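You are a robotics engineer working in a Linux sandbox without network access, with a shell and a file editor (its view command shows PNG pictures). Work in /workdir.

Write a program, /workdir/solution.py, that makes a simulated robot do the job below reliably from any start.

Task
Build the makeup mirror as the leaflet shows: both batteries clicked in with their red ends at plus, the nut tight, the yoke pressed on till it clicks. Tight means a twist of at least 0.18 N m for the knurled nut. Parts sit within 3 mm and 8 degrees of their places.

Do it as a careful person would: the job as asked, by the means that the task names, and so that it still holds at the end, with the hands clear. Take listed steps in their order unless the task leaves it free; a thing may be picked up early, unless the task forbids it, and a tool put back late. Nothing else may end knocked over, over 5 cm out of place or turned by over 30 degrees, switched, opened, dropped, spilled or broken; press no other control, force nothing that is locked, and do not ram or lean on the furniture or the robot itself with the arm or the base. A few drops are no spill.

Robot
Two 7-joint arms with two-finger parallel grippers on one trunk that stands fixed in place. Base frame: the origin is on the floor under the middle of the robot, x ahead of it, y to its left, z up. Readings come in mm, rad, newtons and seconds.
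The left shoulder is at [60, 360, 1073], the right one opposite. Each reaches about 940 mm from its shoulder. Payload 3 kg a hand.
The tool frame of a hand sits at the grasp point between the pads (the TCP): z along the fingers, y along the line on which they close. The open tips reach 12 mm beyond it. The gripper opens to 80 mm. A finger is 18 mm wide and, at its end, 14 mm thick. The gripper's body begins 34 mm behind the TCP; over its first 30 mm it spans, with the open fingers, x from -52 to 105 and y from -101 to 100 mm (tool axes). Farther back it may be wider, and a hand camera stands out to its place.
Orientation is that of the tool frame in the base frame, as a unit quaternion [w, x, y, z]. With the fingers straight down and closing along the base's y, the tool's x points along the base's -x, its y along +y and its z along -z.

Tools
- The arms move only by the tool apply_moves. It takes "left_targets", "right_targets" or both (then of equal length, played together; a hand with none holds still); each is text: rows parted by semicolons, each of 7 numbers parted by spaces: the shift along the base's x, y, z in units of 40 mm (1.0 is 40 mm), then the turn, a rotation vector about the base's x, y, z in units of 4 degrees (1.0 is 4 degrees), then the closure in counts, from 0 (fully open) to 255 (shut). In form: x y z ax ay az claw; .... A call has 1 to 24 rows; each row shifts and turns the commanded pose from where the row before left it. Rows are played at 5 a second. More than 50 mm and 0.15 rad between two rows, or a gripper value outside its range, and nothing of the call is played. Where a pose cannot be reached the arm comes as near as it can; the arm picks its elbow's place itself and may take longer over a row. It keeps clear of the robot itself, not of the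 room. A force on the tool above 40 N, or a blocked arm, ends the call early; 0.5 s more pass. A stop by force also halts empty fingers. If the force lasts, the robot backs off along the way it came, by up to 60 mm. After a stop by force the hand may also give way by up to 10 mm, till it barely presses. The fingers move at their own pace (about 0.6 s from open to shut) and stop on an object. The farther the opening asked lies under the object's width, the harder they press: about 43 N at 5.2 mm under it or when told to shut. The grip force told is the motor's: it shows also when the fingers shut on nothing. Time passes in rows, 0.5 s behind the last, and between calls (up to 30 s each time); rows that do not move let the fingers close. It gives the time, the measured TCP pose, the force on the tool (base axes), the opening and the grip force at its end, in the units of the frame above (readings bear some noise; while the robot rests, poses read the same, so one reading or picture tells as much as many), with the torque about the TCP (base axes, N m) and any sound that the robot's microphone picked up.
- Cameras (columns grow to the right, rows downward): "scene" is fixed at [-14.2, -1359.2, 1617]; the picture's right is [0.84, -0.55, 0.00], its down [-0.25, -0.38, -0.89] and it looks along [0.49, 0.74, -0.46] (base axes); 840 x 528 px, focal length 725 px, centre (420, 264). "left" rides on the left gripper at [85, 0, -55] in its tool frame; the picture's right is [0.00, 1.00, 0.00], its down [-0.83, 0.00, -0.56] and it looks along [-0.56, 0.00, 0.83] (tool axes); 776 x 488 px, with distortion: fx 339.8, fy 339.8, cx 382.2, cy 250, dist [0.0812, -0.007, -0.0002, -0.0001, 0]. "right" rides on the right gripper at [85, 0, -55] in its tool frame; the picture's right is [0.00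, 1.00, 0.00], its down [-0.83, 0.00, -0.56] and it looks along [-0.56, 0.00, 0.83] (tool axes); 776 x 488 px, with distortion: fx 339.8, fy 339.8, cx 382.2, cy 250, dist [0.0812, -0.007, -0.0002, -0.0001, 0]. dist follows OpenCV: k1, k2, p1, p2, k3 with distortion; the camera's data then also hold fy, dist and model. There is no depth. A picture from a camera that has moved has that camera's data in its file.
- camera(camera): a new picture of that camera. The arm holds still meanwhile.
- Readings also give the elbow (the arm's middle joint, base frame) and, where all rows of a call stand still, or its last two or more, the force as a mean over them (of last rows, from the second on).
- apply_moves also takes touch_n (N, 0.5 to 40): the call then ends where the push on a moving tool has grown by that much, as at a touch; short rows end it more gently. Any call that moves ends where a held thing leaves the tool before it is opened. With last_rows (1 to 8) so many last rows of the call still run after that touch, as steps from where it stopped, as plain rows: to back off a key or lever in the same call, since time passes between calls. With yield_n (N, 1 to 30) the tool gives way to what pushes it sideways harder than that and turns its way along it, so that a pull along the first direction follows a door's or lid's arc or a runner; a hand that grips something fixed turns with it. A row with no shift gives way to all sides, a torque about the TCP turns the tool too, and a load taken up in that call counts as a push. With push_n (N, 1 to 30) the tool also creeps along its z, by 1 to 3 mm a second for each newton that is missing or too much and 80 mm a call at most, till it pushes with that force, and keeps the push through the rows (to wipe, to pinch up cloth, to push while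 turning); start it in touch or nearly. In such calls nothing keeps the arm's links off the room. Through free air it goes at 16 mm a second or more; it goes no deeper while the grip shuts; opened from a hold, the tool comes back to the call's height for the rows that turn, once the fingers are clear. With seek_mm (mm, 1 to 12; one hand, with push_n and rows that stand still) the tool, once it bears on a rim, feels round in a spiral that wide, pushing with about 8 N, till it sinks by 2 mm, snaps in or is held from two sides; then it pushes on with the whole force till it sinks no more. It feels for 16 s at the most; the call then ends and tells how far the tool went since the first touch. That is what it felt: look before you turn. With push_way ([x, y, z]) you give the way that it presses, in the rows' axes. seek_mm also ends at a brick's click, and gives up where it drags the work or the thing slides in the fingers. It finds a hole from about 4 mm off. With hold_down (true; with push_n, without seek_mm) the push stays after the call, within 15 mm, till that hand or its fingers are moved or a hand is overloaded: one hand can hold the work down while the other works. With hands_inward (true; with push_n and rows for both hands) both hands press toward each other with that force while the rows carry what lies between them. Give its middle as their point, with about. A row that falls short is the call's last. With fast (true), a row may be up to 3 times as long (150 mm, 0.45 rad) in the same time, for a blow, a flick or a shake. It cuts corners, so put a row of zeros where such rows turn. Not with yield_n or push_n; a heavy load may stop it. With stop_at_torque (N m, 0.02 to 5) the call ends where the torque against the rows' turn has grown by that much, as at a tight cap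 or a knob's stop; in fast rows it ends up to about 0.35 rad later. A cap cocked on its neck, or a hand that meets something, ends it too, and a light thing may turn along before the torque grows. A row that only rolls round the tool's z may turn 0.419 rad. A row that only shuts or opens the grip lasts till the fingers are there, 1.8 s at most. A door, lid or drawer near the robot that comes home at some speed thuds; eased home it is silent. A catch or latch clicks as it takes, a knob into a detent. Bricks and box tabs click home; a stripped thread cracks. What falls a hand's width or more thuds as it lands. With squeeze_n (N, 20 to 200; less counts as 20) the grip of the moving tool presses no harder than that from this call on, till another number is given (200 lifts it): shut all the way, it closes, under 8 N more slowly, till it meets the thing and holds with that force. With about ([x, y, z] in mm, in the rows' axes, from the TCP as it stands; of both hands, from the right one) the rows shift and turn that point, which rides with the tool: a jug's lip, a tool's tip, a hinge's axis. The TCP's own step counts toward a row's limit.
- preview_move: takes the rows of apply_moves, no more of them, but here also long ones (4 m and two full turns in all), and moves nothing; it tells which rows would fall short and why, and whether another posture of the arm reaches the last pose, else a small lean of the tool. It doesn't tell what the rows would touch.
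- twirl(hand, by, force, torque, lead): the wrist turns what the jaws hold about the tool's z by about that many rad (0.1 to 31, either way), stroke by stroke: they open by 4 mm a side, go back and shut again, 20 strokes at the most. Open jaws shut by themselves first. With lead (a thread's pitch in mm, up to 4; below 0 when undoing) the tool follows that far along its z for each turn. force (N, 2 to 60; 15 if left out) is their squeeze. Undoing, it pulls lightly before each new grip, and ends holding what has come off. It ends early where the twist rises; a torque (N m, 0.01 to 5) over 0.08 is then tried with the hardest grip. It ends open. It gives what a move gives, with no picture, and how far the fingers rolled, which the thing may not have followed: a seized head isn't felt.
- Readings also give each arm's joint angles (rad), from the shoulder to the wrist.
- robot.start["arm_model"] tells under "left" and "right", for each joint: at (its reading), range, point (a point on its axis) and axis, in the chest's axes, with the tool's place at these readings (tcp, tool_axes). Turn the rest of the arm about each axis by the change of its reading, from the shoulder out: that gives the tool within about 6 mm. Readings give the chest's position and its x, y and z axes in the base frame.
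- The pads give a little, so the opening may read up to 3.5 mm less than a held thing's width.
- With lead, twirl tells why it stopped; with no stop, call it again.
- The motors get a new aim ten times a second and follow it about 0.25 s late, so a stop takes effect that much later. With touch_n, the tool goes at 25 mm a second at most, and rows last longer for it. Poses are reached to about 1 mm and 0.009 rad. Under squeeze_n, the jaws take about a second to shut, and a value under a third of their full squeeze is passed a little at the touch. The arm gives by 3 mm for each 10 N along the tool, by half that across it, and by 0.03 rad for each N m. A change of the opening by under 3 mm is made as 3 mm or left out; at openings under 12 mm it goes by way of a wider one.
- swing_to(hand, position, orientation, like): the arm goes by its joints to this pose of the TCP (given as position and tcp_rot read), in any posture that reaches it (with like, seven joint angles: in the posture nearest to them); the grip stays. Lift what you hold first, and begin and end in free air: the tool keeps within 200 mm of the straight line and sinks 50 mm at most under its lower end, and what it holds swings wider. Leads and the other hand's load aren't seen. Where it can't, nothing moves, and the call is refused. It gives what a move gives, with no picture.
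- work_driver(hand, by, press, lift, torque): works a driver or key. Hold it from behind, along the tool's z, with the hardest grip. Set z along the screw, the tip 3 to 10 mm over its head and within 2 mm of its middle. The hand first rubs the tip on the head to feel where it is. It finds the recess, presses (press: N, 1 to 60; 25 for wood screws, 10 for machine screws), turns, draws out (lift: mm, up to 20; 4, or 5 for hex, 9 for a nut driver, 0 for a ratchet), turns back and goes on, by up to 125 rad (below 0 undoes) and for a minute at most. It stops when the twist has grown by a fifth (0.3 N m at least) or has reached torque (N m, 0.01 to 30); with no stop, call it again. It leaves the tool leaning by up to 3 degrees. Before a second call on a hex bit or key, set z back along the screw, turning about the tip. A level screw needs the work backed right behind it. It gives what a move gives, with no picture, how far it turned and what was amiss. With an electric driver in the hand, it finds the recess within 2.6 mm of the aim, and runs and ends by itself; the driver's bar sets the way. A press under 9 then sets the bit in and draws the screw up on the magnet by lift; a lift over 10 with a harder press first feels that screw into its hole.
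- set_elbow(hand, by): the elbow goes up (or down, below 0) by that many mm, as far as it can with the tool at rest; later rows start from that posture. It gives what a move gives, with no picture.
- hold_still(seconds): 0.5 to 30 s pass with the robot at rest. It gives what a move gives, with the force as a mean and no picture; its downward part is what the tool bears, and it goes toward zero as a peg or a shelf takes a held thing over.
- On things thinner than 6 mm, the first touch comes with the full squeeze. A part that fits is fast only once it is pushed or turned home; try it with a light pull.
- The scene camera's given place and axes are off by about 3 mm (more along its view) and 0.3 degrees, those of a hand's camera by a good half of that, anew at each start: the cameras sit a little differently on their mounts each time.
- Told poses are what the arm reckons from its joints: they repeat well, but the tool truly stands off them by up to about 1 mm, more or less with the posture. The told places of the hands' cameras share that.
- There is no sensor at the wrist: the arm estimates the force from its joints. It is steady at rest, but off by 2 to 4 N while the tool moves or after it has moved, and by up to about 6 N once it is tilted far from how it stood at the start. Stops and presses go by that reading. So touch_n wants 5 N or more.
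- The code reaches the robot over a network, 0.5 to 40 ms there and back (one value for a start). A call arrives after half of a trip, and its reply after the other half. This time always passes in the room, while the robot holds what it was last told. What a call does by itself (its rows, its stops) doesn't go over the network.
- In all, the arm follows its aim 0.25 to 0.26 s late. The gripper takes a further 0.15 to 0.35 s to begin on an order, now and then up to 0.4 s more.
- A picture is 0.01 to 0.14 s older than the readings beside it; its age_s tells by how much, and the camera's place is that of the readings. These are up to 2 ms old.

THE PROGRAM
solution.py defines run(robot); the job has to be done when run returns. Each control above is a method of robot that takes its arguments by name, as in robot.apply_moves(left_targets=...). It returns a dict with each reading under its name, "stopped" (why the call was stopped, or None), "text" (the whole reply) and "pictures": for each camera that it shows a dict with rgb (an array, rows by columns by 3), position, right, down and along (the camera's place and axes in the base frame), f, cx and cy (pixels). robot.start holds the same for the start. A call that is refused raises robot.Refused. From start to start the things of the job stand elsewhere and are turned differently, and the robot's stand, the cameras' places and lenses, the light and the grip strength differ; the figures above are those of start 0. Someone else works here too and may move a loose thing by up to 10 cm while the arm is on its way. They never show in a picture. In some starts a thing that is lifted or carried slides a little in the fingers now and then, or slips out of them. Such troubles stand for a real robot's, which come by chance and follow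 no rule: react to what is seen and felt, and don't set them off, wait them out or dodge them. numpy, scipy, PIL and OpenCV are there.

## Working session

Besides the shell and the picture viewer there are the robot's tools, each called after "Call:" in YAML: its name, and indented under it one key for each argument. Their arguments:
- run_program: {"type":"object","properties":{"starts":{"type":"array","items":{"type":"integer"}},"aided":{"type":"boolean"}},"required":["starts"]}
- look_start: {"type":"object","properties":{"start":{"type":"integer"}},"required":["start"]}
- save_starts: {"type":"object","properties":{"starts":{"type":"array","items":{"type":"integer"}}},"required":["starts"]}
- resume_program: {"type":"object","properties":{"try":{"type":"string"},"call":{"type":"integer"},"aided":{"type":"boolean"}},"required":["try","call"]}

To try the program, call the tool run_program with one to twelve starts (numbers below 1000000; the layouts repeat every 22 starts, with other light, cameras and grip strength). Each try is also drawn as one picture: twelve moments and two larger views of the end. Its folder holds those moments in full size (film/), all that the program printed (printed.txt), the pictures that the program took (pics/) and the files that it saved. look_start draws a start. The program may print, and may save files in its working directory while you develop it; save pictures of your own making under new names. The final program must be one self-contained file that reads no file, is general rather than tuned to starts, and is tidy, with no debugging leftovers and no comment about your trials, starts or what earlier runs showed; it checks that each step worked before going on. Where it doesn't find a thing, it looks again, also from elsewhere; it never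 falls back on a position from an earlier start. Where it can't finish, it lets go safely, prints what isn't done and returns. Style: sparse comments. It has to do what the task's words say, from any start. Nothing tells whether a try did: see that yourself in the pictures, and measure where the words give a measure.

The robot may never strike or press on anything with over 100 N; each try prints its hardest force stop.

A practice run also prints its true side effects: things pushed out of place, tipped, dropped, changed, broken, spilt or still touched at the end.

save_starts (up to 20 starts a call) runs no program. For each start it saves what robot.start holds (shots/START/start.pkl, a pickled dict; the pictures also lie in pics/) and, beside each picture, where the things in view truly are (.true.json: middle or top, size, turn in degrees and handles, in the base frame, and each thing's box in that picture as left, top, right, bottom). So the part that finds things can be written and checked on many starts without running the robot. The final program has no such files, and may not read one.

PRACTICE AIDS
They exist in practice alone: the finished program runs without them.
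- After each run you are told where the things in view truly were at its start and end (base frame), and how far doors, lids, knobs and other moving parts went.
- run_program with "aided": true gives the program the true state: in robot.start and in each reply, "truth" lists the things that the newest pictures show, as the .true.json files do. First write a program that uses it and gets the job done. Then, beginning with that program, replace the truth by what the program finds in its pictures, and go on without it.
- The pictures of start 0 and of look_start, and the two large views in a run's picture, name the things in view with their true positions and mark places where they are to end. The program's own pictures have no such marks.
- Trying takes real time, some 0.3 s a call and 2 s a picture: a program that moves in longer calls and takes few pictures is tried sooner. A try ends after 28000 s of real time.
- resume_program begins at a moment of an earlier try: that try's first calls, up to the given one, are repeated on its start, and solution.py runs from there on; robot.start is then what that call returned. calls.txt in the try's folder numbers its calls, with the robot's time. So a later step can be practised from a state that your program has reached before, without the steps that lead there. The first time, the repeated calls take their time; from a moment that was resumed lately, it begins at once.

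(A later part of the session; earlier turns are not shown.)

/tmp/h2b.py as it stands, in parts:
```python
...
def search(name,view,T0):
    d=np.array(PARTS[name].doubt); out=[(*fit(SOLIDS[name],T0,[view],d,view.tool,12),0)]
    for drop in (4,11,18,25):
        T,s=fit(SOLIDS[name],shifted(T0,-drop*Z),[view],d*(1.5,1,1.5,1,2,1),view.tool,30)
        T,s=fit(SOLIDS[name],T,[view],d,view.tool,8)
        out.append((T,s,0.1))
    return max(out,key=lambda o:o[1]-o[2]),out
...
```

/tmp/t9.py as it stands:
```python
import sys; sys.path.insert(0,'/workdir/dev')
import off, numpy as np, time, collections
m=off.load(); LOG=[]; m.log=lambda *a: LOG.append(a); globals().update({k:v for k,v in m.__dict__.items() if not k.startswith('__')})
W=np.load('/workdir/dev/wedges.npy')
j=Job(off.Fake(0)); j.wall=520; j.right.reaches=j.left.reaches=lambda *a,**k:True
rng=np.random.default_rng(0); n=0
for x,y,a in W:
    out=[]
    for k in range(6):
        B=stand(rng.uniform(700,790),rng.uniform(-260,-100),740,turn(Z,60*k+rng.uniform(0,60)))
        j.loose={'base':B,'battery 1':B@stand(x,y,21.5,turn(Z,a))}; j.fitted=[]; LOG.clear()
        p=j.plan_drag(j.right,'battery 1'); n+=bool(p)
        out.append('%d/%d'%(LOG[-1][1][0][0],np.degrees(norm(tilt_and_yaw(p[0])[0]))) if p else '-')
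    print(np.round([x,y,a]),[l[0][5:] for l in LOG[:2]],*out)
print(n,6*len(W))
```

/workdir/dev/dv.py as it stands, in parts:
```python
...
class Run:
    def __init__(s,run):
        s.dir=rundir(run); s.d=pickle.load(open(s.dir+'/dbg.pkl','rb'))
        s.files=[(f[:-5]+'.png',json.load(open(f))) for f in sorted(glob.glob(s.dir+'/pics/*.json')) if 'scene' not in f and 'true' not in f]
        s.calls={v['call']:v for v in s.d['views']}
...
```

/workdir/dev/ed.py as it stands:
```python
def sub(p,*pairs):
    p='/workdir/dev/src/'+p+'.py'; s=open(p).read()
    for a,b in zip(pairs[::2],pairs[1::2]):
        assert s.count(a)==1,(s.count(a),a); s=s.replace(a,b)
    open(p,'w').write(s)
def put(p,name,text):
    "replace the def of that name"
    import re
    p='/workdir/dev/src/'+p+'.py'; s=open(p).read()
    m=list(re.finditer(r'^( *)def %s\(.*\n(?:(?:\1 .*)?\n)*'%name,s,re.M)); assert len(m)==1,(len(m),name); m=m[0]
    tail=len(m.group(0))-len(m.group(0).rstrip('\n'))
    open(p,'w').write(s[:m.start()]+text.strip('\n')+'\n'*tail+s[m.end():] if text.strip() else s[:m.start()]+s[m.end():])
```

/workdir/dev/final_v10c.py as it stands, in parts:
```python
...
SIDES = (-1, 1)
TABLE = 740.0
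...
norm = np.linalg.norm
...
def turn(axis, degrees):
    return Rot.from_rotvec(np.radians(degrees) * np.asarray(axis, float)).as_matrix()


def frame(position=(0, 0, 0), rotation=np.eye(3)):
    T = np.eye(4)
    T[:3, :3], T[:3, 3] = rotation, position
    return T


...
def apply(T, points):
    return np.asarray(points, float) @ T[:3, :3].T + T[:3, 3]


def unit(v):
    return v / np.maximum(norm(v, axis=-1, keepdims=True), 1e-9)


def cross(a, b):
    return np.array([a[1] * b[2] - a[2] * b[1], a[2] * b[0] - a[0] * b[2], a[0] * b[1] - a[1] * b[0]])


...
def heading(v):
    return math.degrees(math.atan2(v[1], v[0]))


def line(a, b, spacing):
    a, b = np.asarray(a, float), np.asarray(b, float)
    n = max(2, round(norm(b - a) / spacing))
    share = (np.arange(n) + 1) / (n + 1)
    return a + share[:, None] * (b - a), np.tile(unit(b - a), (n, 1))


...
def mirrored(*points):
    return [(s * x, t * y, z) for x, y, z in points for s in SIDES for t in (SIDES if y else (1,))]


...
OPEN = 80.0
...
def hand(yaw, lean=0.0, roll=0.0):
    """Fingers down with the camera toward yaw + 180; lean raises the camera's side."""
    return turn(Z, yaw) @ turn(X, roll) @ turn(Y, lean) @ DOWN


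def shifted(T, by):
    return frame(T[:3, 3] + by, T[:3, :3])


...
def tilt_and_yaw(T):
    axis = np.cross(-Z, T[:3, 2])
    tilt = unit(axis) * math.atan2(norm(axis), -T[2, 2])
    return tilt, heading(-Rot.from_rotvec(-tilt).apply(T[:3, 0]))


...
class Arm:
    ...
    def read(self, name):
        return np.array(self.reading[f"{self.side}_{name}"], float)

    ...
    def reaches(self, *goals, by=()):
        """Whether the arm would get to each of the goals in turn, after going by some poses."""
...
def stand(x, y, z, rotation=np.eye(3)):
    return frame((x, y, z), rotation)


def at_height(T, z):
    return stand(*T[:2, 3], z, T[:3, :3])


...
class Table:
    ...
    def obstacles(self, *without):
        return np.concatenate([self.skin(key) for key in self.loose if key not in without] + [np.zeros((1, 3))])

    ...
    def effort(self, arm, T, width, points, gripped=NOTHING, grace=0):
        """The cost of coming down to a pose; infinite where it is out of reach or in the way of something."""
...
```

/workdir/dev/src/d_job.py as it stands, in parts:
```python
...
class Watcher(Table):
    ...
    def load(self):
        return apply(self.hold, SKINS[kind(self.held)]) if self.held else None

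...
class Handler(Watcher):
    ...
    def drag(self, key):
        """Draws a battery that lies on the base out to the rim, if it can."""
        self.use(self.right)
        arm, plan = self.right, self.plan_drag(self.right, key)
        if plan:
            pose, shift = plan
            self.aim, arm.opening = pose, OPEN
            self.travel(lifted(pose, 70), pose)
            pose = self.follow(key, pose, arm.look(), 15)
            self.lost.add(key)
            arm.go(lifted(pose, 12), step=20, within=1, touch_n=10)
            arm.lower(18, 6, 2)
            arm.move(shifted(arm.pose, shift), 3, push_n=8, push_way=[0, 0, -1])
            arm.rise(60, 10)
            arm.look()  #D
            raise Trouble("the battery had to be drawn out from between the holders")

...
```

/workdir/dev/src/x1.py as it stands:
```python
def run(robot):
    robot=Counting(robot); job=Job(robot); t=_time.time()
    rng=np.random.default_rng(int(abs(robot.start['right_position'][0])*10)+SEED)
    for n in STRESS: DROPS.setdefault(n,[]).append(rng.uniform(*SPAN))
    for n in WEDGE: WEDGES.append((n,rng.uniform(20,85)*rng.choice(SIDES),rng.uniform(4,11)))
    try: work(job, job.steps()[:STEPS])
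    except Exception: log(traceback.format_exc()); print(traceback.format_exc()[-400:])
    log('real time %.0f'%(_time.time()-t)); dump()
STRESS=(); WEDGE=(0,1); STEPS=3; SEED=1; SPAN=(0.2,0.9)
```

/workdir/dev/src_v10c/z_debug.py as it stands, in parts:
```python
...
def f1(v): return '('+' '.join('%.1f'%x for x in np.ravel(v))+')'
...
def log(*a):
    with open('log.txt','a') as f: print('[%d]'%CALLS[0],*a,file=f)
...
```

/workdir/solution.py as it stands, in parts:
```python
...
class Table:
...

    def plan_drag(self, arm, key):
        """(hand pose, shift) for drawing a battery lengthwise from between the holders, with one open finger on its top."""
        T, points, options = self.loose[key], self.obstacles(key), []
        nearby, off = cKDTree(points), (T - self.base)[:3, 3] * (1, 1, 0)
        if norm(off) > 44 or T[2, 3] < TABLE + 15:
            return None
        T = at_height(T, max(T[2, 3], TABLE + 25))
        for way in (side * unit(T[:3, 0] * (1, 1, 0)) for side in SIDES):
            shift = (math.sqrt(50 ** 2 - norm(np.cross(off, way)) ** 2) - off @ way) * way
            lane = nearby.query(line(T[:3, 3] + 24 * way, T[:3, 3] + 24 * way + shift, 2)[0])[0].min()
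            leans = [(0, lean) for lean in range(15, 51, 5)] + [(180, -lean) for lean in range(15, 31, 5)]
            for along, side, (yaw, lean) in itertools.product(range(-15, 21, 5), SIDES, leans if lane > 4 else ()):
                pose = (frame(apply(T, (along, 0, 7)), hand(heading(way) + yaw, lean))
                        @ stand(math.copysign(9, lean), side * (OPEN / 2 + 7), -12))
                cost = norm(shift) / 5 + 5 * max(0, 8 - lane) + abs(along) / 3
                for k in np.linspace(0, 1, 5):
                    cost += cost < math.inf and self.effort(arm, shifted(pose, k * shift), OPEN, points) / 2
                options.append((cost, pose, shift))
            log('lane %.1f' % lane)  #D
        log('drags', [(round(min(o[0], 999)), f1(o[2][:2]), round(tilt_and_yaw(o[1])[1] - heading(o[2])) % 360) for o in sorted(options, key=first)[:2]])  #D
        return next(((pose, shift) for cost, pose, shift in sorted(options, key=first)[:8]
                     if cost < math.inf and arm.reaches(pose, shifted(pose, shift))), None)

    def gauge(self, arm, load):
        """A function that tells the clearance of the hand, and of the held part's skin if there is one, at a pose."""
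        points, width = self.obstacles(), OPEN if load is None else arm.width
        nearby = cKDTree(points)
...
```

```bash
cd /workdir; cat > /tmp/e.py <<'E'
exec(open('/workdir/dev/ed.py').read())
sub('c_plan','leans if lane > 4 else ()','leans', '5 * max(0, 8 - lane)','8 * max(0, 8 - lane)')
sub('x1','STEPS=3; SEED=1','STEPS=4; SEED=2')
E
python3 /tmp/e.py; dev/mk x1
cat > dev/drags.py <<'E'
import re,sys,glob
for d in sorted(glob.glob('runs/%s_start*'%sys.argv[1])):
    print('==',d); L=open(d+'/log.txt').read().splitlines()
    for i,l in enumerate(L):
        if ' drags ' in l:
            out=[l[:40],L[i-2][-3:],L[i-1][-3:]]
            for k in L[i+1:i+40]:
                if ' look ' in k:
                    P=re.findall(r'(base|battery) \((\d+) (-?\d+) (\d+)\) y(-?\d+)',k); B=[p for p in P if p[0]=='base']
                    import numpy as np
                    for p in P:
                        if p[0]=='battery' and B and int(p[3])!=767:
                            b=np.array(B[0][1:],float); q=np.array(p[1:],float); a=np.radians(b[3]); v=q[:2]-b[:2]
                            if np.hypot(*v)<120: out.append('(%.0f %.0f z%.0f %.0f)@%d,%d'%(v@[np.cos(a),np.sin(a)],v@[-np.sin(a),np.cos(a)],q[2]-740,(q[3]-b[3]+90)%180-90,b[0],b[1]))
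                elif 'push_n' in k: out.append(re.search(r'e \(.*?\)',k)[0]+re.search(r' F \(.*?\)',k)[0])
                if 'TROUBLE' in k:
                    if 'drawn' not in k: out.append(k[25:80])
                    break
            print(*out)
E
```

```text
2181 lines
```

Call:
run_program:
  starts: [167,168,169,170,171,172,173,174]
  aided: true

```text
start 167: the program ran to its end; ended at 466 s after 380 calls; force stops 1, the hardest at 40 N; side effects: none; picture: runs/074_start167/film.png
truly, at the start (base frame, mm): mirror base middle [781.0, -97.0, 794.0], turned -90.0 degrees; battery cover middle [860.0, 74.0, 759.0], turned 101.0 degrees; column middle [631.0, 170.0, 752.0], turned -17.0 degrees; mirror head middle [842.0, -460.0, 813.0], turned -58.0 degrees; battery middle [633.0, 33.0, 755.0], turned -62.0 degrees; battery middle [672.0, 53.0, 755.0], turned 118.0 degrees; knurled nut middle [678.0, 314.0, 746.0], turned -11.0 degrees; yoke middle [627.0, -371.0, 797.0], turned -58.0 degrees; battery rest middle [653.0, 43.0, 746.0], turned -62.0 degrees; yoke rest middle [627.0, -371.0, 752.0], turned -58.0 degrees
truly, at the end (base frame, mm): mirror base middle [741.0, -119.0, 794.0], turned -104.0 degrees; battery cover middle [860.0, 74.0, 759.0], turned 101.0 degrees; column middle [631.0, 170.0, 752.0], turned -17.0 degrees; mirror head middle [842.0, -460.0, 813.0], turned -58.0 degrees; battery middle [768.0, -125.0, 767.0], turned -105.0 degrees; battery middle [715.0, -112.0, 767.0], turned -103.0 degrees; knurled nut middle [678.0, 314.0, 746.0], turned -11.0 degrees; yoke middle [627.0, -371.0, 797.0], turned -58.0 degrees; yoke rest middle [627.0, -371.0, 752.0], turned -58.0 degrees
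the first battery: wedged on purpose
the second battery: wedged on purpose
the second battery: the battery had to be drawn out from between the holders
the second battery: the battery had to be drawn out from between the holders
the second battery: the battery had to be drawn out from between the holders
The mirror is built.

start 168: the program ran to its end; ended at 566 s after 410 calls; force stops 1, the hardest at 40 N; side effects: none; picture: runs/074_start168/film.png
truly, at the start (base frame, mm): mirror base middle [772.0, -267.0, 794.0], turned 180.0 degrees; battery cover middle [603.0, -152.0, 759.0], turned -88.0 degrees; column middle [784.0, -86.0, 752.0], turned 49.0 degrees; mirror head middle [831.0, -477.0, 813.0], turned -90.0 degrees; battery middle [693.0, 65.0, 755.0], turned -126.0 degrees; battery middle [729.0, 39.0, 755.0], turned 54.0 degrees; knurled nut middle [562.0, 210.0, 746.0], turned 111.0 degrees; yoke middle [629.0, -481.0, 797.0], turned -60.0 degrees; yoke rest middle [629.0, -481.0, 752.0], turned -60.0 degrees; mirror rest middle [831.0, -477.0, 779.0], turned -90.0 degrees; battery rest middle [711.0, 52.0, 746.0], turned -126.0 degrees
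truly, at the end (base frame, mm): mirror base middle [753.0, -284.0, 794.0], turned -179.0 degrees; battery cover middle [603.0, -152.0, 759.0], turned -88.0 degrees; column middle [784.0, -86.0, 752.0], turned 49.0 degrees; mirror head middle [831.0, -477.0, 813.0], turned -90.0 degrees; battery middle [753.0, -311.0, 767.0], turned 180.0 degrees; battery middle [747.0, -270.0, 763.0], turned -135.0 degrees; knurled nut middle [562.0, 210.0, 746.0], turned 111.0 degrees; yoke middle [629.0, -481.0, 797.0], turned -60.0 degrees; yoke rest middle [629.0, -481.0, 752.0], turned -60.0 degrees
the first battery: wedged on purpose
the first battery: the battery had to be drawn out from between the holders
the first battery: the battery had to be drawn out from between the holders
the second battery: wedged on purpose
the second battery: stopped in row 3 (right hand): the force on the tool changed by as much as was asked
the second battery: stopped in row 3 (right hand): the force on the tool changed by as much as was asked
the second battery: stopped in row 3 (right hand): the force on the tool changed by as much as was asked
the second battery: the battery had to be drawn out from between the holders
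the second battery: the base is not where it was
the second battery: the battery had to be drawn out from between the holders
the second battery: the battery had to be drawn out from between the holders
the second battery: the battery had to be drawn out from between the holders
the second battery: the battery had to be drawn out from between the holders
Not done: the second battery

start 169: the program ran to its end; ended at 308 s after 232 calls; force stops 0; side effects: none; picture: runs/074_start169/film.png
truly, at the start (base frame, mm): mirror base middle [641.0, -152.0, 794.0], turned -47.0 degrees; battery cover middle [662.0, 231.0, 759.0], turned -174.0 degrees; column middle [655.0, 125.0, 752.0], turned 28.0 degrees; mirror head middle [775.0, -482.0, 813.0], turned -65.0 degrees; battery middle [530.0, 31.0, 755.0], turned -79.0 degrees; battery middle [573.0, 39.0, 755.0], turned 101.0 degrees; knurled nut middle [535.0, 230.0, 746.0], turned 130.0 degrees; yoke middle [609.0, -336.0, 797.0], turned -109.0 degrees; battery rest middle [552.0, 35.0, 746.0], turned -79.0 degrees; yoke rest middle [609.0, -336.0, 752.0], turned -109.0 degrees
truly, at the end (base frame, mm): mirror base middle [633.0, -121.0, 794.0], turned -52.0 degrees; battery cover middle [662.0, 231.0, 759.0], turned -174.0 degrees; column middle [655.0, 125.0, 752.0], turned 28.0 degrees; mirror head middle [775.0, -482.0, 813.0], turned -65.0 degrees; battery middle [655.0, -104.0, 767.0], turned -52.0 degrees; battery middle [612.0, -137.0, 767.0], turned -52.0 degrees; knurled nut middle [535.0, 230.0, 746.0], turned 130.0 degrees; yoke middle [609.0, -336.0, 797.0], turned -109.0 degrees; yoke rest middle [609.0, -336.0, 752.0], turned -109.0 degrees
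the first battery: wedged on purpose
the second battery: wedged on purpose
the second battery: the battery had to be drawn out from between the holders
The mirror is built.

start 170: the program ran to its end; ended at 468 s after 348 calls; force stops 3, the hardest at 40 N; side effects: none; picture: runs/074_start170/film.png
truly, at the start (base frame, mm): mirror base middle [803.0, -191.0, 794.0], turned -25.0 degrees; battery cover middle [805.0, 113.0, 759.0], turned 173.0 degrees; column middle [594.0, -128.0, 752.0], turned 48.0 degrees; mirror head middle [883.0, -429.0, 813.0], turned -120.0 degrees; battery middle [648.0, 1.0, 755.0], turned -81.0 degrees; battery middle [692.0, 8.0, 755.0], turned 99.0 degrees; knurled nut middle [693.0, 162.0, 746.0], turned 55.0 degrees; yoke middle [696.0, -511.0, 797.0], turned -107.0 degrees; battery rest middle [670.0, 5.0, 746.0], turned -81.0 degrees; yoke rest middle [696.0, -511.0, 752.0], turned -107.0 degrees
truly, at the end (base frame, mm): mirror base middle [790.0, -201.0, 794.0], turned -13.0 degrees; battery cover middle [805.0, 113.0, 759.0], turned 173.0 degrees; column middle [594.0, -128.0, 752.0], turned 48.0 degrees; mirror head middle [883.0, -429.0, 813.0], turned -120.0 degrees; battery middle [784.0, -227.0, 767.0], turned -13.0 degrees; battery middle [796.0, -175.0, 767.0], turned -13.0 degrees; knurled nut middle [693.0, 162.0, 746.0], turned 55.0 degrees; yoke middle [696.0, -511.0, 797.0], turned -107.0 degrees; yoke rest middle [696.0, -511.0, 752.0], turned -107.0 degrees
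the first battery: wedged on purpose
the first battery: the battery had to be drawn out from between the holders
the first battery: stopped in row 7 (right hand): the force on the tool changed by as much as was asked
the first battery: the battery had to be drawn out from between the holders
the first battery: stopped in row 7 (right hand): the force on the tool passed its limit at 40 N (the readings are from after the stop)
the second battery: wedged on purpose
the second battery: the battery had to be drawn out from between the holders
The mirror is built.

start 171: the program ran to its end; ended at 403 s after 322 calls; force stops 0; side effects: none; picture: runs/074_start171/film.png
truly, at the start (base frame, mm): mirror base middle [808.0, -117.0, 794.0], turned -160.0 degrees; battery cover middle [803.0, 77.0, 759.0], turned 129.0 degrees; column middle [684.0, 318.0, 752.0], turned 145.0 degrees; mirror head middle [894.0, -333.0, 813.0], turned -116.0 degrees; battery middle [611.0, 38.0, 755.0], turned -67.0 degrees; battery middle [652.0, 55.0, 755.0], turned 113.0 degrees; knurled nut middle [736.0, 288.0, 746.0], turned 11.0 degrees; yoke middle [615.0, -342.0, 797.0], turned -104.0 degrees; yoke rest middle [615.0, -342.0, 752.0], turned -104.0 degrees; battery rest middle [631.0, 47.0, 746.0], turned -67.0 degrees
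truly, at the end (base frame, mm): mirror base middle [714.0, -120.0, 794.0], turned -162.0 degrees; battery cover middle [803.0, 77.0, 759.0], turned 129.0 degrees; column middle [684.0, 318.0, 752.0], turned 145.0 degrees; mirror head middle [894.0, -333.0, 813.0], turned -116.0 degrees; battery middle [722.0, -146.0, 767.0], turned -162.0 degrees; battery middle [705.0, -95.0, 767.0], turned -161.0 degrees; knurled nut middle [736.0, 288.0, 746.0], turned 11.0 degrees; yoke middle [615.0, -342.0, 797.0], turned -104.0 degrees; yoke rest middle [615.0, -342.0, 752.0], turned -104.0 degrees
readying the base: the base is not where it was
the first battery: wedged on purpose
the first battery: the battery had to be drawn out from between the holders
the second battery: wedged on purpose
the second battery: the battery had to be drawn out from between the holders
the second battery: the battery had to be drawn out from between the holders
The mirror is built.

start 172: the program ran to its end; ended at 263 s after 188 calls; force stops 0; side effects: none; picture: runs/074_start172/film.png
truly, at the start (base frame, mm): mirror base middle [716.0, -262.0, 794.0], turned -121.0 degrees; battery cover middle [728.0, 106.0, 759.0], turned 170.0 degrees; column middle [622.0, 82.0, 752.0], turned 12.0 degrees; mirror head middle [841.0, -520.0, 813.0], turned -79.0 degrees; battery middle [679.0, -38.0, 755.0], turned -126.0 degrees; battery middle [715.0, -64.0, 755.0], turned 54.0 degrees; knurled nut middle [621.0, 222.0, 746.0], turned 83.0 degrees; yoke middle [668.0, -481.0, 797.0], turned -88.0 degrees; yoke rest middle [668.0, -481.0, 752.0], turned -88.0 degrees; battery rest middle [697.0, -51.0, 746.0], turned -126.0 degrees
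truly, at the end (base frame, mm): mirror base middle [715.0, -262.0, 794.0], turned -121.0 degrees; battery cover middle [728.0, 106.0, 759.0], turned 170.0 degrees; column middle [622.0, 82.0, 752.0], turned 12.0 degrees; mirror head middle [841.0, -520.0, 813.0], turned -79.0 degrees; battery middle [739.0, -276.0, 767.0], turned -122.0 degrees; battery middle [692.0, -249.0, 767.0], turned -120.0 degrees; knurled nut middle [621.0, 222.0, 746.0], turned 83.0 degrees; yoke middle [668.0, -481.0, 797.0], turned -88.0 degrees; yoke rest middle [668.0, -481.0, 752.0], turned -88.0 degrees
the first battery: wedged on purpose
the second battery: wedged on purpose
The mirror is built.

start 173: the program ran to its end; ended at 292 s after 213 calls; force stops 0; side effects: none; picture: runs/074_start173/film.png
truly, at the start (base frame, mm): mirror base middle [777.0, -179.0, 794.0], turned -93.0 degrees; battery cover middle [776.0, 5.0, 759.0], turned -39.0 degrees; column middle [749.0, 159.0, 752.0], turned -171.0 degrees; mirror head middle [775.0, -379.0, 813.0], turned -102.0 degrees; battery middle [590.0, 42.0, 755.0], turned -63.0 degrees; battery middle [629.0, 62.0, 755.0], turned 117.0 degrees; knurled nut middle [670.0, 221.0, 746.0], turned -30.0 degrees; yoke middle [573.0, -418.0, 797.0], turned -90.0 degrees; battery rest middle [609.0, 52.0, 746.0], turned -63.0 degrees; yoke rest middle [573.0, -418.0, 752.0], turned -90.0 degrees; mirror rest middle [775.0, -379.0, 779.0], turned -102.0 degrees
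truly, at the end (base frame, mm): mirror base middle [757.0, -179.0, 794.0], turned -95.0 degrees; battery cover middle [776.0, 5.0, 759.0], turned -39.0 degrees; column middle [749.0, 159.0, 752.0], turned -171.0 degrees; mirror head middle [775.0, -379.0, 813.0], turned -102.0 degrees; battery middle [784.0, -181.0, 767.0], turned -96.0 degrees; battery middle [730.0, -177.0, 767.0], turned -94.0 degrees; knurled nut middle [670.0, 221.0, 746.0], turned -30.0 degrees; yoke middle [573.0, -418.0, 797.0], turned -90.0 degrees; yoke rest middle [573.0, -418.0, 752.0], turned -90.0 degrees
the first battery: a pose was out of reach
the second battery: wedged on purpose
the second battery: the battery had to be drawn out from between the holders
The mirror is built.

start 174: the program ran to its end; ended at 545 s after 434 calls; force stops 2, the hardest at 44 N; side effects: none; picture: runs/074_start174/film.png
truly, at the start (base frame, mm): mirror base middle [704.0, -151.0, 794.0], turned -80.0 degrees; battery cover middle [631.0, 263.0, 759.0], turned -31.0 degrees; column middle [730.0, 2.0, 752.0], turned -144.0 degrees; mirror head middle [816.0, -497.0, 813.0], turned -88.0 degrees; battery middle [608.0, 49.0, 755.0], turned -112.0 degrees; battery middle [649.0, 32.0, 755.0], turned 68.0 degrees; knurled nut middle [779.0, 102.0, 746.0], turned -126.0 degrees; yoke middle [651.0, -500.0, 797.0], turned -59.0 degrees; battery rest middle [628.0, 41.0, 746.0], turned -112.0 degrees; yoke rest middle [651.0, -500.0, 752.0], turned -59.0 degrees; mirror rest middle [816.0, -497.0, 779.0], turned -88.0 degrees
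truly, at the end (base frame, mm): mirror base middle [704.0, -151.0, 794.0], turned -78.0 degrees; battery cover middle [631.0, 263.0, 759.0], turned -31.0 degrees; column middle [730.0, 2.0, 752.0], turned -144.0 degrees; mirror head middle [816.0, -497.0, 813.0], turned -88.0 degrees; battery middle [731.0, -146.0, 767.0], turned -79.0 degrees; battery middle [678.0, -157.0, 767.0], turned -77.0 degrees; knurled nut middle [779.0, 102.0, 746.0], turned -126.0 degrees; yoke middle [651.0, -500.0, 797.0], turned -59.0 degrees; yoke rest middle [651.0, -500.0, 752.0], turned -59.0 degrees
the first battery: stopped in row 16 (right hand): the held thing left the tool
the first battery: wedged on purpose
the first battery: the battery had to be drawn out from between the holders
the first battery: the battery had to be drawn out from between the holders
the first battery: stopped in row 5 (right hand): the held thing left the tool
the first battery: stopped in row 1 (right hand): the force on the tool passed its limit at 44 N (the readings are from after the stop)
the first battery: stopped in row 1 (right hand): the force on the tool passed its limit at 43 N (the readings are from after the stop)
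the first battery: stopped in row 5 (right hand): the force on the tool changed by as much as was asked
the second battery: wedged on purpose
the second battery: the battery had to be drawn out from between the holders
The mirror is built.
```

```bash
cd /workdir; python3 dev/drags.py 074 | cut -c1-190; grep -n -B8 -A3 "passed its limit at 4[34]" runs/074_start174/log.txt | cut -c1-190 | head -50; grep -n -B6 "a pose was out" runs/074_start173/log.txt | cut -c1-190
```

```text
== runs/074_start167
[222] drags [(29, '(-43.6 -31.6)', 180), 2.2 9.5 (7 15 z23 -40)@742,-118 e (2.6 1.5 -14.3) F (5.9 4.7 8.1) (7 15 z23 -39)@741,-119
[248] drags [(26, '(-41.3 -32.4)', 0), ( 1.9 9.8 (7 15 z23 -39)@741,-119 e (18.6 14.9 -2.5) F (-0.9 -0.6 -2.2) (16 7 z23 -40)@741,-119
[275] drags [(24, '(-33.0 -24.3)', 180), 1.8 9.9 (16 7 z23 -40)@741,-119 e (0.4 1.3 -0.9) F (3.0 -0.3 8.6) (42 -14 z23 -40)@741,-119
== runs/074_start168
[59] drags [(71, '(-32.6 -32.3)', 0), (7 4.8 1.8 (-6 11 z23 44)@772,-267 e (23.8 23.7 -0.7) F (1.0 0.2 1.5) (-3 15 z23 45)@772,-267
[86] drags [(72, '(-28.7 -29.1)', 180),  5.1 2.0 (-3 15 z23 45)@772,-267 e (-1.0 -0.1 -11.0) F (0.2 1.9 5.8) (-3 21 z23 47)@772,-267
[198] drags [(72, '(30.2 34.3)', 0), (76 2.0 1.8 (8 -10 z23 50)@771,-267 battery stopped in row 3 (right hand): the force on the
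[220] drags [(73, '(-33.6 -38.2)', 0), ( 2.0 2.1 (8 -10 z23 50)@771,-267 battery stopped in row 3 (right hand): the force on the
[243] drags [(78, '(30.4 34.4)', 0), (81 2.1 1.9 (8 -10 z23 50)@771,-267 battery stopped in row 3 (right hand): the force on the
[267] drags [(80, '(-33.6 -38.4)', 0), ( 2.3 2.0 (8 -10 z23 50)@771,-267 e (2.3 6.2 -0.4) F (6.1 8.2 9.3) (5 -13 z23 49)@754,-283
[312] drags [(94, '(-43.6 0.8)', 180), ( 1.5 0.8 (5 -13 z23 49)@754,-283 e (3.2 0.2 -18.5) F (2.9 1.3 7.6) (6 -14 z23 48)@754,-283
[340] drags [(81, '(27.4 30.8)', 0), (82 2.1 3.7 (6 -14 z23 48)@754,-283 e (0.9 -0.9 -9.4) F (-2.5 -1.5 4.0) (5 -18 z23 45)@754,-283
[367] drags [(31, '(-40.7 -40.5)', 0), ( 2.1 8.1 (5 -18 z23 45)@754,-283 e (2.2 3.1 -15.1) F (4.6 4.2 6.9) (7 -17 z23 46)@754,-283
[394] drags [(30, '(-38.6 -39.4)', 180), 2.6 8.1 (7 -17 z23 46)@754,-283 e (1.6 1.9 -14.8) F (3.5 5.3 6.5) (6 -14 z23 44)@753,-284
== runs/074_start169
[168] drags [(30, '(3.8 48.6)', 0), (30, 6.8 2.1 (-7 -11 z23 -43)@631,-122 e (-0.4 2.0 0.2) F (0.7 -0.4 7.8) (-27 6 z23 -42)@631,-122
== runs/074_start170
[93] drags [(54, '(-36.5 -21.3)', 180),  4.4 1.8 (-12 5 z23 45)@792,-201 e (28.6 18.5 -0.4) F (0.8 1.0 -0.4) (-15 4 z23 45)@792,-201
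[145] drags [(49, '(-35.4 -21.0)', 180), 5.1 1.5 (-15 4 z23 45)@792,-201 e (0.4 -1.3 -13.7) F (0.5 1.4 -1.7) (-18 5 z23 47)@790,-203
[285] drags [(16, '(-28.1 -30.9)', 0), ( 0.6 0.8 (8 -11 z23 62)@794,-201 e (-0.1 0.8 -10.7) F (1.8 1.2 -0.7) (-0 -27 z23 62)@795,-198
== runs/074_start171
[84] drags [(33, '(-19.9 -37.2)', 0), (3 1.9 6.4 (14 -5 z23 43)@714,-120 e (0.9 0.1 -4.7) F (0.3 1.0 0.2) (23 2 z23 42)@714,-120
[191] drags [(23, '(18.2 35.5)', 0), (23 7.7 2.3 (-15 6 z23 45)@714,-120 e (-0.1 0.0 -1.3) F (-1.1 -2.4 8.2) (-31 -8 z23 44)@714,-120
[217] drags [(15, '(8.6 16.5)', 0), (16, 0.0 1.8 (-31 -8 z23 44)@714,-120 e (0.4 1.2 -0.3) F (0.4 -1.1 8.1) (-42 -15 z23 45)@714,-120
== runs/074_start172
== runs/074_start173
[143] drags [(71, '(-30.1 36.3)', 0), (7 1.2 8.3 (11 -11 z23 44)@757,-180 e (-1.7 0.8 -7.6) F (1.1 1.2 1.4) (5 -20 z23 48)@757,-179
== runs/074_start174
[94] drags [(20, '(-38.5 25.1)', 0), (20 7.5 3.9 (-12 11 z23 47)@704,-151 e (0.5 -0.0 -0.6) F (1.0 -2.4 4.5) (-36 -13 z23 46)@704,-151
[121] drags [(8, '(-10.1 6.9)', 0), (8,  9.8 3.5 (-36 -13 z23 46)@704,-151 e (2.1 -1.9 -0.4) F (3.3 -2.1 7.9) (-41 -18 z23 46)@704,-151
[365] drags [(24, '(37.2 -24.6)', 0), (2 3.3 7.4 (14 -9 z23 47)@704,-153 e (-0.1 1.8 -14.7) F (-4.3 2.6 10.2) (20 -4 z23 47)@705,-153
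228-[190]   mv r t247 7 (669.5 -147.8 899.2) y77 e (0.3 -0.3 -0.5) 0.3 F (3.6 0.9 0.6) Tz 0.02 w79.5  
229-[191] look r base (704 -151 794) y-80 t0|battery (677 -113 763) y-34 t11
230-[191] confirm 0.70 0.69
231-[191] note battery 1 (676.6 -114.2 762.2) -34.0 err (-0.4 -1.2 -0.8) yaw -0.0
232-[191] measure 0.76 base (705.1 -152.8 739.6) -80.0 err (0.9 -1.8 0.1) yaw 0.0
233-[193] plan right battery 1 24.8 w 49.5 yaw 56 tilt 30 yaw 10 tilt 10
234-[195] way False False 0 32 [905. 905. 905. 905. 905.]
235-[196]   mv r t251 13 (677.7 -112.1 853.1) y55 e (1.0 2.0 10.7) 1.9 F (-5.4 -0.6 19.7) Tz -0.17 w57.8  
236:[197]   mv r t252 1 (679.3 -112.3 851.5) y55 e (2.6 1.8 9.1) 1.9 F (0.5 0.2 -0.2) Tz -0.08 w58.5  ['stopped in row 1 (right hand): the force on the tool passed its limit at 44 N (the rea
237:[197] TROUBLE the first battery stopped in row 1 (right hand): the force on the tool passed its limit at 44 N (the readings are from after the stop); the commanded pose is now the measur
238-[199]   mv r t255 2 (679.0 -112.4 852.2) y55 e (0.0 0.0 0.0) 0.0 F (0.4 -0.4 -0.8) Tz -0.10 w72.5  
239-[200]   mv r t256 5 (678.3 -111.8 882.3) y55 e (-0.1 0.2 0.1) 0.0 F (0.1 0.7 -0.6) Tz -0.07 w72.5  
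240-[202] plan right battery 1 30.6 w 49.5 yaw 56 tilt 30 yaw 10 tilt 10
241-[204] way False False 0 32 [905. 905. 905.]
242-[205]   mv r t259 9 (678.3 -113.1 853.2) y55 e (1.6 1.0 10.8) 2.1 F (-3.4 -1.4 20.8) Tz -0.21 w58.1  
243:[206]   mv r t260 1 (675.8 -111.7 834.6) y57 e (-0.9 2.4 -7.8) 1.2 F (0.5 2.8 1.1) Tz 0.17 w58.2  ['stopped in row 1 (right hand): the force on the tool passed its limit at 43 N (the rea
244:[206] TROUBLE the first battery stopped in row 1 (right hand): the force on the tool passed its limit at 43 N (the readings are from after the stop); the commanded pose is now the measur
245-[208]   mv r t263 2 (679.6 -113.0 852.9) y55 e (0.0 0.0 0.0) 0.0 F (0.6 -1.1 -0.7) Tz 0.07 w72.5  
246-[209]   mv r t264 5 (679.5 -112.5 882.8) y55 e (0.4 0.2 -0.1) 0.0 F (0.4 0.0 -0.6) Tz 0.02 w72.5  
247-[210]   mv r t268 13 (679.0 -112.4 1099.1) y55 e (-0.5 0.1 -0.9) 0.0 F (2.2 -0.5 -1.4) Tz -0.09 w72.5  
93-[62]   mv r t80 1 (784.5 -182.2 796.6) y-5 e (0.2 -0.5 -0.7) 0.4 F (0.6 -0.4 1.7) Tz 0.03 w49.6 touch_n=10 
94-[63]   mv r t81 1 (784.9 -181.4 789.7) y-4 e (0.6 0.3 0.4) 0.4 F (1.0 -0.8 1.6) Tz 0.03 w49.6 touch_n=10 
95-[64]   mv r t82 1 (784.1 -181.6 802.6) y-4 e (-0.8 -0.2 -1.1) 0.0 F (0.2 -1.5 -0.8) Tz -0.02 w49.6  
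96-[65]   mv r t83 5 (778.9 -182.1 803.1) y-4 e (1.3 -0.9 1.0) 5.7 F (0.1 0.8 0.7) Tz -0.03 w49.6  
97-[66]   mv r t84 1 (777.8 -181.9 804.2) y-4 e (0.2 -0.7 2.1) 5.4 F (1.3 -1.4 1.1) Tz -0.09 w49.6  
98-[67]   mv r t85 1 (776.9 -182.0 803.3) y-4 e (-0.7 -0.8 1.2) 5.2 F (0.5 -0.9 -0.1) Tz -0.03 w49.6  
99:[67] TROUBLE the first battery a pose was out of reach
```

```bash
cd /workdir; cat > /tmp/t10.py <<'E'
import sys; sys.path.insert(0,'/workdir/dev')
from dv import *
import re
for d in sorted(glob.glob('/workdir/runs/074_start*')):
    L=open(d+'/log.txt').read().splitlines(); D=pickle.load(open(d+'/dbg.pkl','rb')); J={j['call']:j for j in D['joints']}
    for i,l in enumerate(L):
        if 'push_n=8' in l:
            c=int(re.match(r'\[(\d+)',l)[1]); j=J[c-1]
            T=frame(j['right_position'],Rot.from_quat(np.roll(j['right_tcp_rot'],-1)).as_matrix())
            v=[v for v in D['views'] if v['call']<c][-1]; b=min([t for t in v['truth'] if t['name']=='battery' and t['centre'][2]<766],key=lambda t:norm(np.array(t['centre'])-T[:3,3]))
            v2=[v for v in D['views'] if v['call']>c][0]; b2=min([t for t in v2['truth'] if t['name']=='battery'],key=lambda t:norm(np.array(t['centre'])-b['centre'])+99*(t['centre'][2]==767))
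            tips=apply(T,mirrored((9,47,12))); tips=tips[np.argsort(tips[:,2])[:2]]; tip=min(tips,key=lambda p:norm(p-b['centre']))
            way=np.array(J[c]['right_position'])-T[:3,3]; ax=turn(Z,b['yaw'])@X; ax*=np.sign(ax@way); side=np.cross(Z,ax)
            out=np.sign((tip-T[:3,3])@side)
            lean=np.degrees(np.arcsin(T[2,0]))
            print(d[-3:],c,'lean %3.0f along %3.0f outward %4.1f z %.1f'%(lean,(tip-b['centre'])@ax,out*((tip-b['centre'])@side),tip[2]-740),'hand %.0f battery %.0f dz %.0f'%(way@ax,(np.array(b2['centre'])-b['centre'])@ax,way[2]),l[l.index('-1]')+3:][:150])
E
OMP_NUM_THREADS=1 timeout 550 python3 /tmp/t10.py
```

```text
167 231 lean -30 along  18 outward  0.0 z 30.5 hand 51 battery 1 dz -14  
167 258 lean  40 along  13 outward  0.1 z 30.4 hand 29 battery 12 dz -2  ['stopped in row 12 (right hand): the force on the tool passed its limit at 40 N (the readings are from after the stop); t']
167 284 lean -15 along  18 outward  0.3 z 30.4 hand 40 battery 34 dz -1  
168 69 lean  50 along   9 outward  1.1 z 29.8 hand 12 battery 5 dz -1  ['stopped in row 8 (right hand): the force on the tool passed its limit at 40 N (the readings are from after the stop); th']
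168 95 lean -30 along   8 outward  2.1 z 30.3 hand 42 battery 4 dz -11  
168 277 lean  45 along  19 outward  0.4 z 30.2 hand 45 battery 19 dz -0  
168 321 lean -25 along  39 outward -15.7 z 34.3 hand 26 battery -0 dz -18  
168 350 lean  25 along  10 outward -0.2 z 30.2 hand 41 battery 4 dz -9  
168 377 lean  40 along  18 outward  0.6 z 30.2 hand 54 battery 2 dz -15  
168 403 lean -30 along  19 outward  1.5 z 30.5 hand 53 battery 3 dz -15  
169 177 lean  40 along   0 outward -0.5 z 30.3 hand 51 battery 26 dz 0  
170 102 lean -20 along  16 outward -1.2 z 29.6 hand 8 battery 3 dz -0  ['stopped in row 7 (right hand): the force on the tool passed its limit at 40 N (the readings are from after the stop); th']
170 154 lean -15 along  15 outward  0.0 z 29.9 hand 41 battery 5 dz -14  ['stopped in row 16 (right hand): the force on the tool passed its limit at 40 N (the readings are from after the stop); t']
170 295 lean  50 along  10 outward  0.0 z 29.5 hand 41 battery 15 dz -11  ['heard: snap']
171 94 lean  40 along  -1 outward  0.1 z 30.0 hand 42 battery 11 dz -5  
171 200 lean  20 along  10 outward  0.8 z 30.1 hand 40 battery 21 dz -1  
171 226 lean  15 along  16 outward  1.2 z 30.0 hand 20 battery 13 dz -0  
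173 154 lean  50 along  -2 outward  0.7 z 30.2 hand 49 battery 11 dz -8  
174 103 lean  50 along  -1 outward -0.2 z 30.1 hand 46 battery 34 dz -1  
174 130 lean  50 along   4 outward  0.3 z 30.3 hand 9 battery 7 dz -0  
174 374 lean  30 along  11 outward -1.0 z 30.5 hand 44 battery 9 dz -15  
```

```bash
cd /workdir; cat > /tmp/e.py <<'E'
exec(open('/workdir/dev/ed.py').read())
put('c_plan','plan_drag','''
    def plan_drag(self, arm, key):
        """(hand pose, shift) for drawing a battery lengthwise from between the holders, with one open finger on its top."""
        T, points, options = self.loose[key], self.obstacles(key), []
        nearby, off = cKDTree(points), (T - self.base)[:3, 3] * (1, 1, 0)
        if norm(off) > 44 or T[2, 3] < TABLE + 15:
            return None
        T = at_height(T, max(T[2, 3], TABLE + 25))
        leans = [(0, lean) for lean in range(15, 51, 5)] + [(180, -lean) for lean in range(15, 31, 5)]
        for way in (side * unit(T[:3, 0] * (1, 1, 0)) for side in SIDES):
            far = math.sqrt(50 ** 2 - norm(np.cross(off, way)) ** 2) - off @ way
            lane = nearby.query(line(T[:3, 3] + 24 * way, T[:3, 3] + (24 + far) * way, 2)[0])[0].min()
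            for ahead, side, (yaw, lean) in itertools.product(range(-15, 16, 5), SIDES, leans):
                tip = stand(math.copysign(9, lean), side * (OPEN / 2 + 7), -12)
                pose = frame(T[:3, 3] + ahead * way + 7 * Z, hand(heading(way) + yaw, lean)) @ tip
                # The finger gains on the battery, and should not run off its end.
                shift = min(2 * far, 2 * (24 - ahead)) * way
                cost = far / 5 + 8 * max(0, 8 - lane) + ahead
                for k in np.linspace(0, 1, 5):
                    cost += cost < math.inf and self.effort(arm, shifted(pose, k * shift), OPEN, points) / 2
                options.append((cost, pose, shift))
            log('lane %.1f' % lane)  #D
        log('drags', [(round(min(o[0], 999)), f1(o[2][:2]), round(tilt_and_yaw(o[1])[1] - heading(o[2])) % 360) for o in sorted(options, key=first)[:2]])  #D
        return next(((pose, shift) for cost, pose, shift in sorted(options, key=first)[:8]
                     if cost < math.inf and arm.reaches(pose, shifted(pose, shift))), None)
''')
sub('x1','SEED=2','SEED=3')
E
python3 /tmp/e.py; dev/mk x1; OMP_NUM_THREADS=1 timeout 550 python3 /tmp/t9.py | cut -c1-150
```

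```text
2183 lines
[ 12.  11. -38.] ['2.4', '9.4'] 29/25 17/45 3/50 1/50 0/50 0/50
[ 22.   4. -40.] ['2.4', '9.3'] 9/29 10/29 -4/50 15/29 15/29 -4/50
[ 9. -9. 48.] ['2.4', '2.8'] 76/50 77/40 92/24 78/40 76/50 77/50
[  5. -20.  47.] ['4.3', '7.5'] 27/50 24/50 57/15 24/50 27/50 37/45
[  9.   8. -34.] ['1.3', '9.4'] - 33/45 28/50 42/20 28/50 35/19
[ -9. -13. -33.] ['9.3', '1.1'] 5/50 4/50 18/40 73/45 75/45 5/50
[-13.  -6. -35.] ['9.3', '1.3'] 36/25 40/15 32/25 23/29 26/50 24/34
[ 13.   9. -48.] ['4.0', '5.7'] 40/50 48/45 39/45 26/50 31/50 24/50
[ 19.   4. -49.] ['5.7', '7.0'] 22/34 34/24 14/50 32/29 7/50 7/50
[ 13. -11.  41.] ['2.4', '9.3'] 23/34 1/50 34/29 0/50 31/24 83/34
[20. -1. 44.] ['2.5', '9.2'] 29/15 0/50 25/25 0/50 23/20 28/15
[11. -7. 41.] ['2.1', '6.4'] 83/50 43/50 46/45 42/50 43/50 -
[  6. -14.  42.] ['2.2', '7.8'] 19/50 18/50 40/34 18/50 45/34 82/29
[  9. -16.  62.] ['9.3', '0.9'] -2/50 - 24/19 4/50 -1/50 25/29
[  9.  15. -45.] ['3.0', '8.4'] 42/49 75/29 14/49 13/50 20/45 13/50
[ 15.   8. -46.] ['3.1', '7.3'] 43/20 34/29 6/50 36/29 6/50 15/45
[ 12.  13. -42.] ['2.5', '9.4'] 64/50 29/29 17/50 36/29 37/29 24/34
[ -9.  -9. -56.] ['1.2', '6.2'] - 52/25 41/50 41/50 50/35 41/50
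[-4. 15. 53.] ['1.0', '4.0'] 59/19 52/50 63/20 51/50 58/25 60/19
[-6. 16. 43.] ['9.1', '2.2'] 14/50 27/50 76/29 15/50 14/50 43/34
[-5. 12. 42.] ['6.1', '2.2'] 81/19 75/50 77/50 75/50 77/25 -
[-5. 15. 59.] ['1.2', '7.9'] 26/20 19/50 31/19 19/50 - -
[ 3. 38. 53.] ['3.9', '9.3'] -9/29 -2/34 4/20 -9/29 -5/19 -
[ 4. 43. 52.] ['2.3', '9.7'] -11/29 -11/50 -9/50 -11/50 -10/25 -1/15
136 144
```

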